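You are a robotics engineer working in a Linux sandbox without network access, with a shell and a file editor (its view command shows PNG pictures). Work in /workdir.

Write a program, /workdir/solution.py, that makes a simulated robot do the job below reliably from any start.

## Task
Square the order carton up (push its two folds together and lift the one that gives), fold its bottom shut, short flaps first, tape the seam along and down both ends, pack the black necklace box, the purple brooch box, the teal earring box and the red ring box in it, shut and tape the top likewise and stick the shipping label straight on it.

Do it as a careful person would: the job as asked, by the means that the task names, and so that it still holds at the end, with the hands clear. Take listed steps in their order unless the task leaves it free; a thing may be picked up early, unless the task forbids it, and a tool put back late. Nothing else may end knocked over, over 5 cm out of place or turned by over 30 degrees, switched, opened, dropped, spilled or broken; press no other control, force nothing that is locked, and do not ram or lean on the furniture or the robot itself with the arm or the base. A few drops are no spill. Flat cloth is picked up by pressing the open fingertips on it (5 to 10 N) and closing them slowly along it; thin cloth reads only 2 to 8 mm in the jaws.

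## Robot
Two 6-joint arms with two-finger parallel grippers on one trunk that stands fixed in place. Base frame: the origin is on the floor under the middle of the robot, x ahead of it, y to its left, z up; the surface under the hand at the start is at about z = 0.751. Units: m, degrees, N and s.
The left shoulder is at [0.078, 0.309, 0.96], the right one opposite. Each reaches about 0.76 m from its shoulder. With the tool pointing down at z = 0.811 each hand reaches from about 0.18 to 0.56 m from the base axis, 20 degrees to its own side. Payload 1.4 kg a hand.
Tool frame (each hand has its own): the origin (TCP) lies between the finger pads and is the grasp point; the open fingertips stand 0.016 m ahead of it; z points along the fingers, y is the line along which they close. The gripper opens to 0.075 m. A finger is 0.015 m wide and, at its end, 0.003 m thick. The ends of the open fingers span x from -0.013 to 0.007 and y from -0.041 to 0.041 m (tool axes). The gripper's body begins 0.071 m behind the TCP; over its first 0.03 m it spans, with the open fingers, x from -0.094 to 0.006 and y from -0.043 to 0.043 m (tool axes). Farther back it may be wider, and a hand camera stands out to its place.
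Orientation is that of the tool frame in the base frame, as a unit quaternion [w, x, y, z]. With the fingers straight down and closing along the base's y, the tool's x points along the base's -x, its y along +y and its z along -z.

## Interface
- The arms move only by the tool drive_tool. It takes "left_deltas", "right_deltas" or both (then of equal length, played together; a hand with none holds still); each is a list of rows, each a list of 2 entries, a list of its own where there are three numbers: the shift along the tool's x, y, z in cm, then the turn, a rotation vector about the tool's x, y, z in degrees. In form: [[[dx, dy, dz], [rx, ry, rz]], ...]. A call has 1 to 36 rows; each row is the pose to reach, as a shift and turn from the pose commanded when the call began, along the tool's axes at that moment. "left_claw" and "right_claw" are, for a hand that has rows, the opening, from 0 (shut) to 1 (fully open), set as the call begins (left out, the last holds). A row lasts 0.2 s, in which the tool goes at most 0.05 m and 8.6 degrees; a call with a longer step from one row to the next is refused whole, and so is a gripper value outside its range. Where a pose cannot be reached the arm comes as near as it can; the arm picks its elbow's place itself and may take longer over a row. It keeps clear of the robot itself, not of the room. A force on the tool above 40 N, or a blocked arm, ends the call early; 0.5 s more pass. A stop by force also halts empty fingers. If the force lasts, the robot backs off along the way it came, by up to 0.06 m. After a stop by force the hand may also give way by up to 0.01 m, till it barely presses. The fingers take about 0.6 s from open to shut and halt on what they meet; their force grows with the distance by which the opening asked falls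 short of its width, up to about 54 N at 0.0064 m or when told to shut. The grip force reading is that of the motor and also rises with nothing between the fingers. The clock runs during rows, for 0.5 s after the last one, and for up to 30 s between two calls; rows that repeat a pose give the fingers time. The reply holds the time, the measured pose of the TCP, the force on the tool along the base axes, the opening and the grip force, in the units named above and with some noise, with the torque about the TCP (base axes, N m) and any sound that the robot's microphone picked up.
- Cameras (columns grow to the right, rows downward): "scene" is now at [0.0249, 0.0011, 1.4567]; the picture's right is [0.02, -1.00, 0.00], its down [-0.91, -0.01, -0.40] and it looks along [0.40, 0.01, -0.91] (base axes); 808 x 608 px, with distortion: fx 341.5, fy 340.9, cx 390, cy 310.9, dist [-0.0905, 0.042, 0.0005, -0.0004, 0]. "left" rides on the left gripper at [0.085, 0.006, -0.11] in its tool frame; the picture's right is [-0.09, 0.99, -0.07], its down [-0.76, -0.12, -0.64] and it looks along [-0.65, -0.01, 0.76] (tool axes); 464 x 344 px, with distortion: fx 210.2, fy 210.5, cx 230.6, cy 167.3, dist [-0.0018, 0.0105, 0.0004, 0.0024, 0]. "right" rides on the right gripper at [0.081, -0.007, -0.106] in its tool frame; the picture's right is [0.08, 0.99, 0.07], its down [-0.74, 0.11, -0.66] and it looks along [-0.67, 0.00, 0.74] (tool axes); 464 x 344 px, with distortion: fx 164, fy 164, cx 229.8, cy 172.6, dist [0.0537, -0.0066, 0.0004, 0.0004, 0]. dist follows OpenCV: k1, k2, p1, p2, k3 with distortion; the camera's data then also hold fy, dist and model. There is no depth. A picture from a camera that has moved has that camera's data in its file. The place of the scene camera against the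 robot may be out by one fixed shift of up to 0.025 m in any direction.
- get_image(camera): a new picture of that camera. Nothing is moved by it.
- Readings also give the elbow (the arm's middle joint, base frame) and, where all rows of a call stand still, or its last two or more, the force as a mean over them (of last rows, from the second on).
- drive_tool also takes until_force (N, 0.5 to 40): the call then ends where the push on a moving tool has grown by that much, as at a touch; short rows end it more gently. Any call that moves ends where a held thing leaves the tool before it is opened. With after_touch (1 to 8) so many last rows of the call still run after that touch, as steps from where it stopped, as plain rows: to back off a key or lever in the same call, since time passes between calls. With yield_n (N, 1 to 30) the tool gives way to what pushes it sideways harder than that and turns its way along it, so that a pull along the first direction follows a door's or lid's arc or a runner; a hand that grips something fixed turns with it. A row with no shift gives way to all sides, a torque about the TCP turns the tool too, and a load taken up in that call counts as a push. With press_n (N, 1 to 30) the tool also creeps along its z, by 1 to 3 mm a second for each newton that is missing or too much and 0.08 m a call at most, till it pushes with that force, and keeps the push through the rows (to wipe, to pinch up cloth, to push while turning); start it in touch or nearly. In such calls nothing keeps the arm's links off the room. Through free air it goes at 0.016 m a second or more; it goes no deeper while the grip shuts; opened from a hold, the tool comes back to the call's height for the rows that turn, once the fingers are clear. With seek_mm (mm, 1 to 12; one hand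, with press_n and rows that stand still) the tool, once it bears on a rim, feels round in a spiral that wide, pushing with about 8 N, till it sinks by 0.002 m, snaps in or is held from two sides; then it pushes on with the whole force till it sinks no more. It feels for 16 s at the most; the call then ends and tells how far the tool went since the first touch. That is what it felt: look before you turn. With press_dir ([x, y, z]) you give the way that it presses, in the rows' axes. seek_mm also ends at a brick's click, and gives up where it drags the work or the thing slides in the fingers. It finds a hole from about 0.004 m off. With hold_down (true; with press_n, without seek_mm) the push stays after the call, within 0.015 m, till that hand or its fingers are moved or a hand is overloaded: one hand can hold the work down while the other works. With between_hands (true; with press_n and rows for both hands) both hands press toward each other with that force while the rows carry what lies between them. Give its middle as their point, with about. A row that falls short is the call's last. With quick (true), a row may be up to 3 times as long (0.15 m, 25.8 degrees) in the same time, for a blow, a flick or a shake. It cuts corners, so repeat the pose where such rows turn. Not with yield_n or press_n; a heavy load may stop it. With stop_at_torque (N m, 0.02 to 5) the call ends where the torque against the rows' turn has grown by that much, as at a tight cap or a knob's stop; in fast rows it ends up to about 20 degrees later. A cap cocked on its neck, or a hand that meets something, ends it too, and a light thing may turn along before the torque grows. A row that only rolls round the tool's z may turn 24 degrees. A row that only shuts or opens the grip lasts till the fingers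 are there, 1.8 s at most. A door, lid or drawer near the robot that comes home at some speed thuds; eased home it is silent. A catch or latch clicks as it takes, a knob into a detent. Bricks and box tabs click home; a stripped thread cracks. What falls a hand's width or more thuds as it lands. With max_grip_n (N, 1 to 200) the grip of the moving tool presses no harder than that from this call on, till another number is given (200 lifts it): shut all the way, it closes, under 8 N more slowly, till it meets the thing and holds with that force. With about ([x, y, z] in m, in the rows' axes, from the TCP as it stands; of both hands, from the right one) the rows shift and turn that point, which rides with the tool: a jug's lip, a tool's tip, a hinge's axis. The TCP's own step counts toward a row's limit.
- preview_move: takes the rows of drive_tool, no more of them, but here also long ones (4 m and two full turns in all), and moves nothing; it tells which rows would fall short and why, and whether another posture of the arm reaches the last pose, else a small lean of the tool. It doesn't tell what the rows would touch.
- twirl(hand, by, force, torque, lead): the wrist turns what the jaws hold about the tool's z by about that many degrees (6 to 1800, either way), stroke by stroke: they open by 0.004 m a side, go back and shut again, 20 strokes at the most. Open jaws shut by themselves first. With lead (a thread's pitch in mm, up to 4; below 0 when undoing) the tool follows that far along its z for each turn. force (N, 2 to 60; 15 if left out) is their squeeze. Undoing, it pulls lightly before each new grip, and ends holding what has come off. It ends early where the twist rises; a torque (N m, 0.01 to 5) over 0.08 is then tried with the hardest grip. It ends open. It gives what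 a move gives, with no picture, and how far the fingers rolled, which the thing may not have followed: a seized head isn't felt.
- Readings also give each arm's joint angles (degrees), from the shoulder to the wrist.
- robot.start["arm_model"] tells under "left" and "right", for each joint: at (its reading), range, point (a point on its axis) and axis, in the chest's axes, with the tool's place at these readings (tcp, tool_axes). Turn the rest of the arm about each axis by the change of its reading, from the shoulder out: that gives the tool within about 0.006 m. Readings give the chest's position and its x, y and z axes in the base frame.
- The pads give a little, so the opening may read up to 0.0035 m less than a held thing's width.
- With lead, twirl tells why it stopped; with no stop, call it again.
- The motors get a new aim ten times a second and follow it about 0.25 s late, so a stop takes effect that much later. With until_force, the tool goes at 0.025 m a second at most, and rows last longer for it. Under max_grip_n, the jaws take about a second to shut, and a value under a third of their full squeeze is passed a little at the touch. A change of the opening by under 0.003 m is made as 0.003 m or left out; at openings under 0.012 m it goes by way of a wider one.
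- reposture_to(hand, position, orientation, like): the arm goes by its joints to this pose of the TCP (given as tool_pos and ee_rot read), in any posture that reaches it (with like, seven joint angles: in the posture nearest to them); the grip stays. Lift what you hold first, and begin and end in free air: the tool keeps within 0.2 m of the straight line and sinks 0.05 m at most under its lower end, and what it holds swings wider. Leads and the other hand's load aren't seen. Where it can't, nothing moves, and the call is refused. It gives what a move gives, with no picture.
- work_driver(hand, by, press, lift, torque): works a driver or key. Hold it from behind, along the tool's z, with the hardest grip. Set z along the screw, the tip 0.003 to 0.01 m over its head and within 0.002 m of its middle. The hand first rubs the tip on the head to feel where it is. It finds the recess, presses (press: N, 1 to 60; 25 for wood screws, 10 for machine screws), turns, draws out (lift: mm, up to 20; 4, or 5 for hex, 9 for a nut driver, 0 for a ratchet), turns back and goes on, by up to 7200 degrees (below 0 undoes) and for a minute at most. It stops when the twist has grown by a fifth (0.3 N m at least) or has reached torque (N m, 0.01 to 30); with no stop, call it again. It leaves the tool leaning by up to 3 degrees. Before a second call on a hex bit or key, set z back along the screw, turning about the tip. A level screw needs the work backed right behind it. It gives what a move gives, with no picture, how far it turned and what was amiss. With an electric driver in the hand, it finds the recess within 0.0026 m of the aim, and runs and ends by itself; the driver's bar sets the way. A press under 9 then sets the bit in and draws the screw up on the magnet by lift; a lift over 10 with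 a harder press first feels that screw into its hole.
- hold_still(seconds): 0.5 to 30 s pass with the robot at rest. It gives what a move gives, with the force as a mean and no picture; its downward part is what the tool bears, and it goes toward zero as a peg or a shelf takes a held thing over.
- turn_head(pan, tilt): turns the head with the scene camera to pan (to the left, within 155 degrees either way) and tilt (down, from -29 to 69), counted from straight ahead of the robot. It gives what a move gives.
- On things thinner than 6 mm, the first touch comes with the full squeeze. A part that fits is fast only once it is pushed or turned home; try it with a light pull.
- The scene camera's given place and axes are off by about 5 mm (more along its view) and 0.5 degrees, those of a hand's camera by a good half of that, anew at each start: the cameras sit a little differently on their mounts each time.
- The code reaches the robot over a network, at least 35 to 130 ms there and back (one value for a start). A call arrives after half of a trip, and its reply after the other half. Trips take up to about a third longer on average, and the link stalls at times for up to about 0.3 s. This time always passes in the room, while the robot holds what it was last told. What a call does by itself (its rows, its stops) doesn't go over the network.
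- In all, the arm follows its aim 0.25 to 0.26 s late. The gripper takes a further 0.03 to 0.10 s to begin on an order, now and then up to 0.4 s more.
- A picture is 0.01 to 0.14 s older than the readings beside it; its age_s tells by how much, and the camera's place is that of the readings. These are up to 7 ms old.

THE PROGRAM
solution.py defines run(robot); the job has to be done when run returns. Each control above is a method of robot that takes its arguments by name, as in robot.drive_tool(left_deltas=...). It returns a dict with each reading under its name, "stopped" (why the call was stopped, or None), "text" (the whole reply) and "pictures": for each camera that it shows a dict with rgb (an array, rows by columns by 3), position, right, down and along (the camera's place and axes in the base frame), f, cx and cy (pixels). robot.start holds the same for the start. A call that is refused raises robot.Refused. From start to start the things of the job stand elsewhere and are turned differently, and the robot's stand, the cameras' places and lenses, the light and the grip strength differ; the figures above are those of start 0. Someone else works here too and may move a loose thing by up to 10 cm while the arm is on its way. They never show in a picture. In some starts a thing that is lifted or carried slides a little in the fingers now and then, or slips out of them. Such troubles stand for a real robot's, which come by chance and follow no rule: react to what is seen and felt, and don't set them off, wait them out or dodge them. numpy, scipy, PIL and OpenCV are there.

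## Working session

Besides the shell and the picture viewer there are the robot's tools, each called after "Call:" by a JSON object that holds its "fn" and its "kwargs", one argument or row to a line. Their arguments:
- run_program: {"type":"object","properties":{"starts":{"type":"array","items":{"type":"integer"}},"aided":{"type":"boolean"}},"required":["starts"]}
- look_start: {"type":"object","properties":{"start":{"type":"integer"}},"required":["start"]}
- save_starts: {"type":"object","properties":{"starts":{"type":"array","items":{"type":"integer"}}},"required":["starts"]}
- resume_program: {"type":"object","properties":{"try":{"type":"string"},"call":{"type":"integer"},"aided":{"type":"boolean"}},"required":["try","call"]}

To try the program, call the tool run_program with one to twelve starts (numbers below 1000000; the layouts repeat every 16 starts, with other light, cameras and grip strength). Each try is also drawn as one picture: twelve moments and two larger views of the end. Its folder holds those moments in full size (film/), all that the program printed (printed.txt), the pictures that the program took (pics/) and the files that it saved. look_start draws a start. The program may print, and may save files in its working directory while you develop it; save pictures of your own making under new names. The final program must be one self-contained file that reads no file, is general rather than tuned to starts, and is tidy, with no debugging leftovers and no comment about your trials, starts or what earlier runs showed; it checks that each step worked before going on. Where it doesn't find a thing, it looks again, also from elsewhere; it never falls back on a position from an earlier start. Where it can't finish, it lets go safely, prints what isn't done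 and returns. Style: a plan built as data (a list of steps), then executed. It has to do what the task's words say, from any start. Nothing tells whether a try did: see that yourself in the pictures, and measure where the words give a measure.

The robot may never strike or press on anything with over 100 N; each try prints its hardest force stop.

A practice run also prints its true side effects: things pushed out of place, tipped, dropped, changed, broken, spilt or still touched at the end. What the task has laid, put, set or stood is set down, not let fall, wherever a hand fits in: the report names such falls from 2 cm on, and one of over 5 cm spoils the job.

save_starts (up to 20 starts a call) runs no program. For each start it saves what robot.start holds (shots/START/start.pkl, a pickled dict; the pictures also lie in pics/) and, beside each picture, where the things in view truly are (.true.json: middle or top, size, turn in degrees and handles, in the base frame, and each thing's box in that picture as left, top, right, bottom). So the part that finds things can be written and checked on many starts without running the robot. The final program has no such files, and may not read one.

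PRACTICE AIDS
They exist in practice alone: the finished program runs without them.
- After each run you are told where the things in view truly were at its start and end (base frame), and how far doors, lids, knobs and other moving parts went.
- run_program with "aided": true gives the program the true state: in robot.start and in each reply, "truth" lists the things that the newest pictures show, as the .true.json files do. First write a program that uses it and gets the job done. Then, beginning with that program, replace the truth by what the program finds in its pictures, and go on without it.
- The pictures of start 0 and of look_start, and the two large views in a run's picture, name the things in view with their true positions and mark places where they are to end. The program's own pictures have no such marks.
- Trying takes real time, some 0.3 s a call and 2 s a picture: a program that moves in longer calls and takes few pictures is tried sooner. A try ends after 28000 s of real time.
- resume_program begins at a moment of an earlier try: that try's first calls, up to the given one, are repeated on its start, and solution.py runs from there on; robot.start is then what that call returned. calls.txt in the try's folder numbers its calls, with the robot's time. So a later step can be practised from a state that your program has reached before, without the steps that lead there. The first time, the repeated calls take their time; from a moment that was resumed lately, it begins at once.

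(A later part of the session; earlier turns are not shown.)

View /workdir/v/m.png

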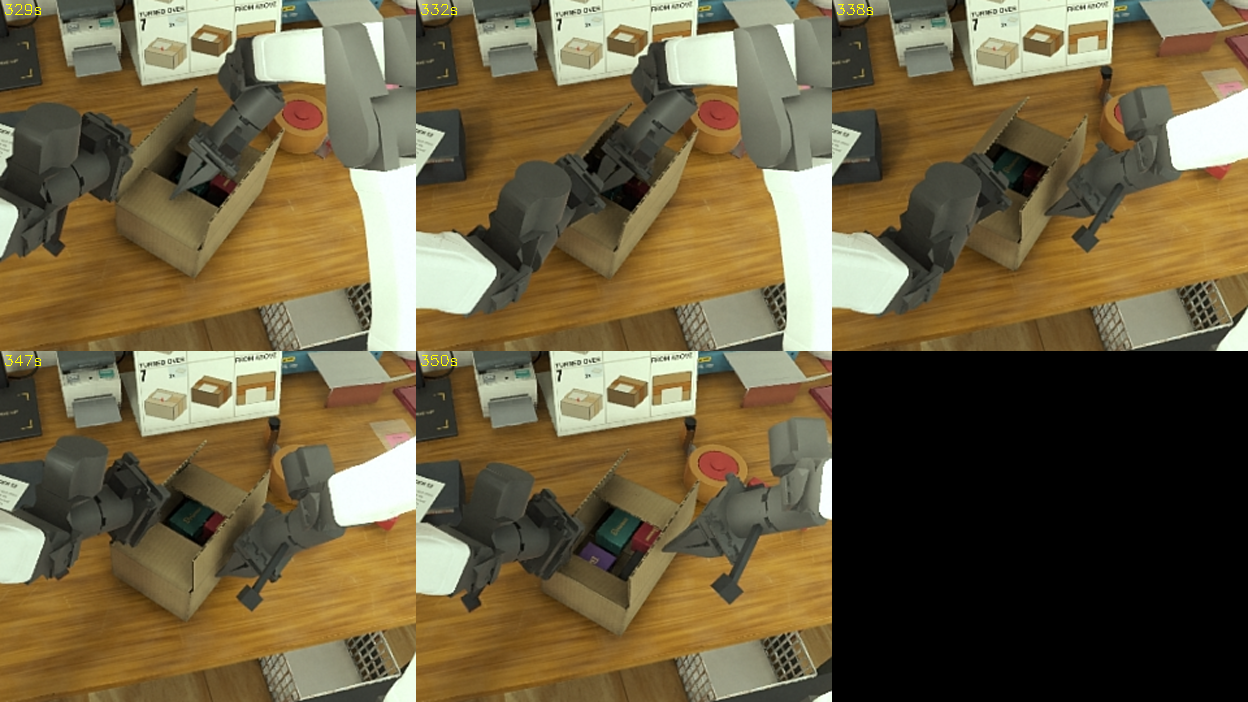

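```bash
cd /workdir && ls dev && wc -l dev/*.py && cat dev/kin.py dev/rig.py
```

```text
ba.py
ba2.py
calib.py
cam.py
dbg.py
dry.py
exp1.py
exp10.py
exp11.py
exp12.py
exp13.py
exp14.py
exp15.py
exp16.py
exp17.py
exp18.py
exp19.py
exp2.py
exp20.py
exp21.py
exp22.py
exp23.py
exp24.py
exp25.py
exp26.py
exp27.py
exp28.py
exp29.py
exp3.py
exp30.py
exp31.py
exp32.py
exp33.py
exp34.py
exp4.py
exp5.py
exp6.py
exp7.py
exp8.py
exp9.py
kin.py
lib.py
mont.py
parts.txt
prim.py
ref.py
rig.py
room.py
tcal.py
    48 dev/ba.py
    35 dev/ba2.py
   115 dev/calib.py
   113 dev/cam.py
   139 dev/dbg.py
    32 dev/dry.py
    54 dev/exp1.py
    24 dev/exp10.py
    44 dev/exp11.py
    24 dev/exp12.py
    16 dev/exp13.py
    53 dev/exp14.py
    39 dev/exp15.py
    38 dev/exp16.py
    49 dev/exp17.py
    49 dev/exp18.py
    61 dev/exp19.py
    32 dev/exp2.py
    19 dev/exp20.py
    37 dev/exp21.py
    25 dev/exp22.py
    25 dev/exp23.py
    23 dev/exp24.py
     9 dev/exp25.py
    29 dev/exp26.py
    19 dev/exp27.py
    38 dev/exp28.py
    19 dev/exp29.py
    27 dev/exp3.py
    43 dev/exp30.py
    84 dev/exp31.py
    92 dev/exp32.py
    82 dev/exp33.py
    52 dev/exp34.py
    36 dev/exp4.py
    35 dev/exp5.py
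    34 dev/exp6.py
    35 dev/exp7.py
    26 dev/exp8.py
    17 dev/exp9.py
   132 dev/kin.py
    52 dev/lib.py
    17 dev/mont.py
    50 dev/prim.py
    48 dev/ref.py
   252 dev/rig.py
   266 dev/room.py
    28 dev/tcal.py
  2616 total
import math

import cv2
import numpy as np
from scipy.sparse import csr_matrix
from scipy.spatial.distance import cdist
from scipy.spatial.transform import Rotation as Rot

X, Y, Z = np.eye(3)
HANDS = ("left", "right")
FULL_GAP = 0.075
TIP = np.array([0.0, 0.0, 0.015])


def cross(a, b):
    return np.array([a[1] * b[2] - a[2] * b[1], a[2] * b[0] - a[0] * b[2], a[0] * b[1] - a[1] * b[0]])


def unit(v):
    v = np.asarray(v, float)
    return v / np.linalg.norm(v)


def turn(axis, deg):
    """Rotation matrix about an axis."""
    x, y, z = unit(axis)
    k = np.array([[0, -z, y], [z, 0, -x], [-y, x, 0]])
    a = math.radians(deg)
    return np.eye(3) + math.sin(a) * k + (1 - math.cos(a)) * k @ k


def frame(z, x=None, y=None):
    """Tool axes (as columns) from the fingers' direction and one more axis."""
    z = unit(z)
    if x is None:
        x = cross(y, z)
    x = unit(np.asarray(x, float) - np.dot(x, z) * z)
    return np.column_stack([x, cross(z, x), z])


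def from_quat(q):
    return Rot.from_quat([q[1], q[2], q[3], q[0]]).as_matrix()


def to_quat(R):
    x, y, z, w = Rot.from_matrix(R).as_quat()
    return [float(w), float(x), float(y), float(z)]


def rotvec(R):
    return np.degrees(Rot.from_matrix(R).as_rotvec())


def from_rotvec(v):
    return Rot.from_rotvec(np.radians(v)).as_matrix()


class Kinematics:
    """Closed-form model of one arm. Joints: yaw, shoulder, elbow, pitch, swing, roll."""

    UPPER, FORE, BEND = 0.264, math.hypot(0.245, 0.06), math.degrees(math.atan2(0.06, 0.245))
    OUT, WRIST, TOOL = 0.02, 0.074, np.array([0.044, 0.0, 0.1663])
    R0 = np.array([[0.0, 0, 1], [0, 1, 0], [-1, 0, 0]])
    LOW = np.array([-148.0, -88, 2, -88, -88, -118])
    HIGH = np.array([148.0, 118, 175, 88, 88, 118])
    MASS = np.array([0.0, 1.2, 0.85, 0.45, 0.35, 0.55])

    def __init__(self, hand):
        self.side = 1 if hand == "left" else -1
        self.base = np.array([0.06, 0.3 * self.side, 0.96])

    def from_reading(self, j):
        s = self.side
        return np.array([-s * j[0], j[1], j[3], j[4], s * (j[5] - 90), -s * j[6]])

    def links(self, q):
        """Shoulder, elbow, pitch joint, wrist centre, TCP and the tool's axes."""
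        A = turn(Z, q[0])
        shoulder = self.base + A[:, 0] * self.OUT
        elbow = shoulder + A @ turn(Y, q[1])[:, 2] * self.UPPER
        pitch = elbow + A @ turn(Y, q[1] + q[2] - self.BEND)[:, 2] * self.FORE
        B = A @ turn(Y, q[1] + q[2] - 90 + q[3])
        wrist = pitch + B[:, 0] * self.WRIST
        R = B @ turn(Z, q[4]) @ turn(X, q[5]) @ self.R0
        return shoulder, elbow, pitch, wrist, wrist + R @ self.TOOL, R

    def pose(self, q):
        return self.links(q)[4:]

    def joints(self, p, R):
        """Joint angles for a pose. Where the arm is too short, the elbow's is under BEND."""
        w = p - R @ self.TOOL - self.base
        yaw = math.atan2(w[1], w[0])
        c, s = math.cos(yaw), math.sin(yaw)
        M = np.array([[c, s, 0], [-s, c, 0], [0, 0, 1]]) @ R @ self.R0.T
        swing = math.asin(max(-1, min(1, M[1, 0])))
        phi = math.atan2(-M[2, 0], M[0, 0])
        roll = math.atan2(-M[1, 2], M[1, 1])
        r = math.hypot(w[0], w[1]) - self.OUT - self.WRIST * math.cos(phi)
        h = w[2] + self.WRIST * math.sin(phi)
        k = (r * r + h * h - self.UPPER ** 2 - self.FORE ** 2) / (2 * self.UPPER * self.FORE)
        e = math.acos(max(k, -1)) if k < 1 else 2 * (1 - k)
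        shoulder = math.atan2(r, h) - math.atan2(self.FORE * math.sin(e), self.UPPER + self.FORE * k)
        q = np.degrees([yaw, shoulder, e, phi, swing, roll])
        q[2] += self.BEND
        q[3] = (q[3] - q[1] - q[2] + 270) % 360 - 180
        return q

    def margin(self, p, R, zero=0.0):
        """Degrees that the tightest joint has to spare; below zero the pose is out of reach."""
        q = self.joints(p, R)
        return float(min((q - zero - self.LOW).min(), (self.HIGH - q + zero).min(), (q[2] - self.BEND) / 2 - 4))

    def axes(self, q):
        """A point on each joint's axis, and its direction."""
        shoulder, elbow, pitch, wrist, _, R = self.links(q)
        across = turn(Z, q[0])[:, 1]
        return (np.array([self.base, shoulder, elbow, pitch, wrist, wrist]),
                np.array([Z, across, across, across, cross(wrist - pitch, across) / self.WRIST, R[:, 2]]))

    def jacobian(self, q, point):
        """Motion (m, rad) of a point on the tool per radian of each joint."""
        origins, axes = self.axes(q)
        return np.vstack([np.cross(axes, point - origins).T, axes.T])

    def weight(self, q):
        """Rough torque of the arm's own weight about each joint."""
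        origins, axes = self.axes(q)
        middles = np.vstack([origins[:1], (origins[1:4] + origins[2:5]) / 2, origins[5] + np.outer([0.03, 0.08], axes[5])])
        carried = np.cumsum(self.MASS[::-1])[::-1, None]
        moment = np.cumsum((self.MASS[:, None] * middles)[::-1], 0)[::-1] - carried * origins
        return 9.81 * (axes[:, 1] * moment[:, 0] - axes[:, 0] * moment[:, 1])


class Trouble(Exception):
    """A step cannot go on."""


def blend(a, b, s):
    return a[0] + s * (b[0] - a[0]), from_rotvec(s * rotvec(b[1] @ a[1].T)) @ a[1]


def apart(a, b):
    return np.linalg.norm(a[0] - b[0]), math.degrees(math.acos(min(1, (np.sum(a[1] * b[1]) - 1) / 2)))


class Arm:
    """One arm: its readings, what they mean in the room, and what to command to get somewhere.

    The joints have zero errors, sag and play (so the tool is not where it is read), and they
    stick (so the reading trails the command). Both are taken out here.
    """

    USUAL = np.array([0.0, 10, 95, 75, 0, 0])
    SAG = np.array([0.0, 0.045, 0.04, 0.5, 0.45, 0.0])
    PLAY = np.array([0.14, 0.03, 0.03, 0.03, 0.05, 0.05])
    STICK = np.array([0.24, 0.2, 0.21, 0.33, 0.36, 0.42])
    STICK_PER_NM = np.array([0.03, 0.066, 0.07, 0.15, 0.25, 0.2])
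    GIVE = np.degrees(1 / np.array([80.0, 80, 80, 10, 10, 10]))

    def __init__(self, hand, start):
        self.hand = hand
        self.kin = Kinematics(hand)
        self.zero, self.shift = np.zeros(6), np.zeros(3)
        self.stick = np.ones(6)
        self.way = np.zeros(6)
        self.push, self.at = np.zeros(3), TIP
        self.weight, self.weight_at = 0.0, TIP
        self.read(start)
        model = start.get("arm_model")
        self.want = self.kin.from_reading(model[hand]["at"]) if model else self.q
        self.sent = self.kin.pose(self.want)
        self.claw = self.gap / FULL_GAP

    def read(self, reply):
        h = self.hand
        self.q = self.kin.from_reading(reply[h + "_joint angles"])
        self.force = np.array(reply.get(h + "_mean force", reply[h + "_wrist_force"]), float)
        self.gap = reply[h + "_finger_gap"]

    def set_errors(self, zero, shift):
        """The joints' zero errors, and by how much the tool is misplaced in the usual posture."""
        self.zero = zero
        self.shift = shift + self.kin.pose(self.USUAL)[0] - self.kin.pose(self.USUAL + zero)[0]

    def true_pose(self, q, way):
        p, R = self.kin.pose(q + self.zero + self.SAG * self.kin.weight(q) - self.PLAY * way)
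        return p + self.shift, R

    @property
    def pose(self):
        """Where the tool is."""
        return self.true_pose(self.bent, self.way)

    @property
    def bent(self):
        return self.q - self.SAG * self.strain(self.q, self.push)

    def strain(self, q, push):
        """Joint torques that bear the load and make the point `at` of the tool exert a force."""
        return self.levers(q, self.at) @ push + self.levers(q, self.weight_at)[:, 2] * self.weight

    def levers(self, q, point):
        p, R = self.kin.pose(q + self.zero)
        return self.kin.jacobian(q + self.zero, p + R @ point)[:3].T

    @property
    def felt(self):
        """The force that the point `at` exerts, judged by how far the joints give."""
        lag = self.lag(self.q)
        torque = (self.kin.joints(*self.sent) - self.q - 0.7 * self.way * lag) / self.GIVE - self.strain(self.q, np.zeros(3))
        trust = self.GIVE / lag
        return np.linalg.lstsq(self.levers(self.q, self.at) * trust[:, None], torque * trust, rcond=None)[0]

    @property
    def aim(self):
        """Where the tool was told to be."""
        return self.true_pose(self.want, 0)

    def joints(self, pose):
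        """The reading at which the tool truly has this pose."""
        q = self.kin.joints(pose[0] - self.shift, pose[1])
        if q[2] < self.kin.BEND:
            raise Trouble(f"the {self.hand} arm is too short for a move")
        return q - self.zero - self.SAG * self.kin.weight(q)

    def margin(self, pose):
        return self.kin.margin(pose[0] - self.shift, pose[1], self.zero)

    def lag(self, q):
        return self.stick * (self.STICK + self.STICK_PER_NM * np.abs(self.kin.weight(q) - self.strain(q, self.push)))

    def commands(self, path, pushes=None):
        """Poses to command so that the readings follow a path of joint angles while the tool pushes."""
        poses = []
        for q, self.push in zip(path, pushes or [self.push] * len(path)):
            self.way = np.clip(self.way + (q - self.want) / 0.08, -1, 1)
            self.want = q
            lead = q + self.way * (self.lag(q) + self.PLAY) + (self.GIVE + self.SAG) * self.strain(q, self.push)
            within = np.clip(lead, self.kin.LOW + 0.3, self.kin.HIGH - 0.3)
            if np.abs(within - lead).max() > 4:
                raise Trouble(f"a joint of the {self.hand} arm would pass its end")
            poses.append(self.kin.pose(within))
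        return poses


class Rig:
    """Moves of both arms, given as true poses in the base frame."""

    def __init__(self, robot):
        self.robot = robot
        self.arm = {h: Arm(h, robot.start) for h in HANDS}
        self.mount = {c: np.zeros(6) for c in ("scene",) + HANDS}
        self.reply = robot.start

    def take(self, reply):
        self.reply = reply
        for arm in self.arm.values():
            arm.read(reply)
        return reply

    def send(self, poses, claws, **options):
        """One call of drive_tool. Returns why it was stopped, or None."""
        for h, path in poses.items():
            p0, R0 = self.arm[h].sent
            options[h + "_deltas"] = [[(100 * R0.T @ (p - p0)).tolist(), rotvec(R0.T @ R).tolist()] for p, R in path]
            if h in claws:
                options[h + "_claw"] = self.arm[h].claw = float(np.clip(claws[h], 0, 1))
            if any(d > 0.049 or a > 8.5 for d, a in map(apart, [(p0, R0)] + path, path)):
                options["quick"] = True
        reply = self.take(self.robot.drive_tool(**options))
        for h, path in poses.items():
            self.arm[h].sent = path[-1]
        after_call(self, options, reply)
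        stopped = reply["stopped"] or ("out of reach" in reply["text"] and "out of reach") or None
        if stopped:
            for h in poses:
                self.regain(h)
        return stopped

    def regain(self, hand):
        """After a stop the commanded pose is unknown: command the present one afresh."""
        arm = self.arm[hand]
        arm.want, arm.way, arm.push = arm.q, np.zeros(6), np.zeros(3)
        arm.sent = arm.kin.pose(arm.q)
        try:
            self.take(self.robot.reposture_to(hand=hand, position=arm.sent[0].tolist(), orientation=to_quat(arm.sent[1]),
                                              like=list(self.reply[hand + "_joint angles"])))
            after_call(self, {hand + "_deltas": 0}, self.reply)
        except self.robot.Refused as e:
            log("regain refused", e)

    def play(self, paths, claws=None, push=None, **options):
        """Follow lists of joint angles, one per row."""
        n = max(len(path) for path in paths.values())
        before = {h: (self.arm[h].want, self.arm[h].way, self.arm[h].push) for h in paths}
        try:
            poses = {h: self.arm[h].commands(list(path) + [path[-1]] * (n - len(path)), (push or {}).get(h)) for h, path in paths.items()}
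        except Trouble:
            for h, state in before.items():
                self.arm[h].want, self.arm[h].way, self.arm[h].push = state
            raise
        for i in range(0, n, 36):
            stopped = self.send({h: path[i:i + 36] for h, path in poses.items()}, {} if i else claws or {}, **options)
            if stopped:
                return stopped
        return None

    def line(self, goals, step=0.025, claws=None, rest=0, spin=7.5, push=None, **options):
        """Straight moves through lists of poses; the hands pass their k-th poses together.

        push gives the force that a hand exerts at each pose, or at the last one.
        """
        goals = {h: g if isinstance(g, list) else [g] for h, g in goals.items()}
        legs = max(len(g) for g in goals.values())
        goals = {h: [self.arm[h].aim] + g + g[-1:] * (legs - len(g)) for h, g in goals.items()}
        rows = [max(1, *(math.ceil(max(d / step, a / spin) - 0.05) for d, a in (apart(*g[k:k + 2]) for g in goals.values())))
                for k in range(legs)]
        marks = [(k, (i + 1) / n) for k, n in enumerate(rows) for i in range(n)] + [(legs - 1, 1.0)] * rest
        paths = {h: [self.arm[h].joints(blend(g[k], g[k + 1], s)) for k, s in marks] for h, g in goals.items()}
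        pushes = {}
        for h, force in (push or {}).items():
            if isinstance(force, list):
                force = [self.arm[h].push] + force
                pushes[h] = [force[k] + s * (force[k + 1] - force[k]) for k, s in marks]
            else:
                pushes[h] = list(np.linspace(self.arm[h].push, force, len(marks) + 1)[1:])
        return self.play(paths, claws, pushes, **options)

    def swing(self, goals, claws=None, step=0.05, spin=16):
        """Moves through free air that are straight in the joints; goals are poses or joint angles."""
        goals = {h: g if isinstance(g, list) else [g] for h, g in goals.items()}
        paths = {h: [self.arm[h].want] for h in goals}
        for k in range(max(len(g) for g in goals.values())):
            to = {h: g[min(k, len(g) - 1)] for h, g in goals.items()}
            to = {h: self.arm[h].joints(g) if isinstance(g, tuple) else g for h, g in to.items()}
            n = 1
            for h in goals:
                poses = [self.arm[h].kin.pose(q) for q in np.linspace(paths[h][-1], to[h], 7)]
                n = max(n, *(math.ceil(6 * max(d / step, a / spin)) for d, a in map(apart, poses, poses[1:])))
            for h in goals:
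                paths[h] += list(np.linspace(paths[h][-1], to[h], n + 1)[1:])
        return self.play({h: path[1:] for h, path in paths.items()}, claws)

    def settle(self, *hands, within=0.0012, tries=2):
        """In free air, take out what sticking joints have left of the last move."""
        for _ in range(tries):
            poses = {}
            for h in hands:
                arm = self.arm[h]
                miss = arm.want + arm.PLAY * arm.way - arm.q
                if np.linalg.norm(arm.kin.pose(arm.q + miss)[0] - arm.kin.pose(arm.q)[0]) > within:
                    lag, lead = arm.lag(arm.q), arm.kin.joints(*arm.sent) - arm.q
                    moving = np.abs(miss) > 0.08
                    way = np.sign(miss)
                    lead = np.where(moving, miss + np.where(lead * way > 0.6 * lag, lead, 0.85 * way * lag), lead)
                    poses[h] = [arm.kin.pose(np.clip(arm.q + np.clip(lead, -2.5, 2.5), arm.kin.LOW + 0.3, arm.kin.HIGH - 0.3))]
            if not poses or self.send(poses, {}):
                return

    def grip(self, claws, rows=1, **options):
        return self.send({h: [self.arm[h].sent] * rows for h in claws}, claws, **options)

    def look(self, camera):
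        """A picture, with the camera's place put right."""
        reply = self.robot.get_image(camera=camera)
        view = View(reply["pictures"][camera])
        view.camera = camera
        if camera in HANDS:
            view.reading = self.arm[camera].bent, self.arm[camera].way
        self.correct(view)
        after_look(self, view, reply)
        return view

    def correct(self, view):
        p, R = view.given
        slip = self.mount[view.camera]
        p, R = p + R @ slip[:3], R @ from_rotvec(slip[3:])
        if view.camera in HANDS:
            arm, (q, way) = self.arm[view.camera], view.reading
            (p0, R0), (p1, R1) = arm.kin.pose(q), arm.true_pose(q, way)
            p, R = p1 + R1 @ R0.T @ (p - p0), R1 @ R0.T @ R
            view.tool = p1, R1
        view.p, view.R = p, R
```

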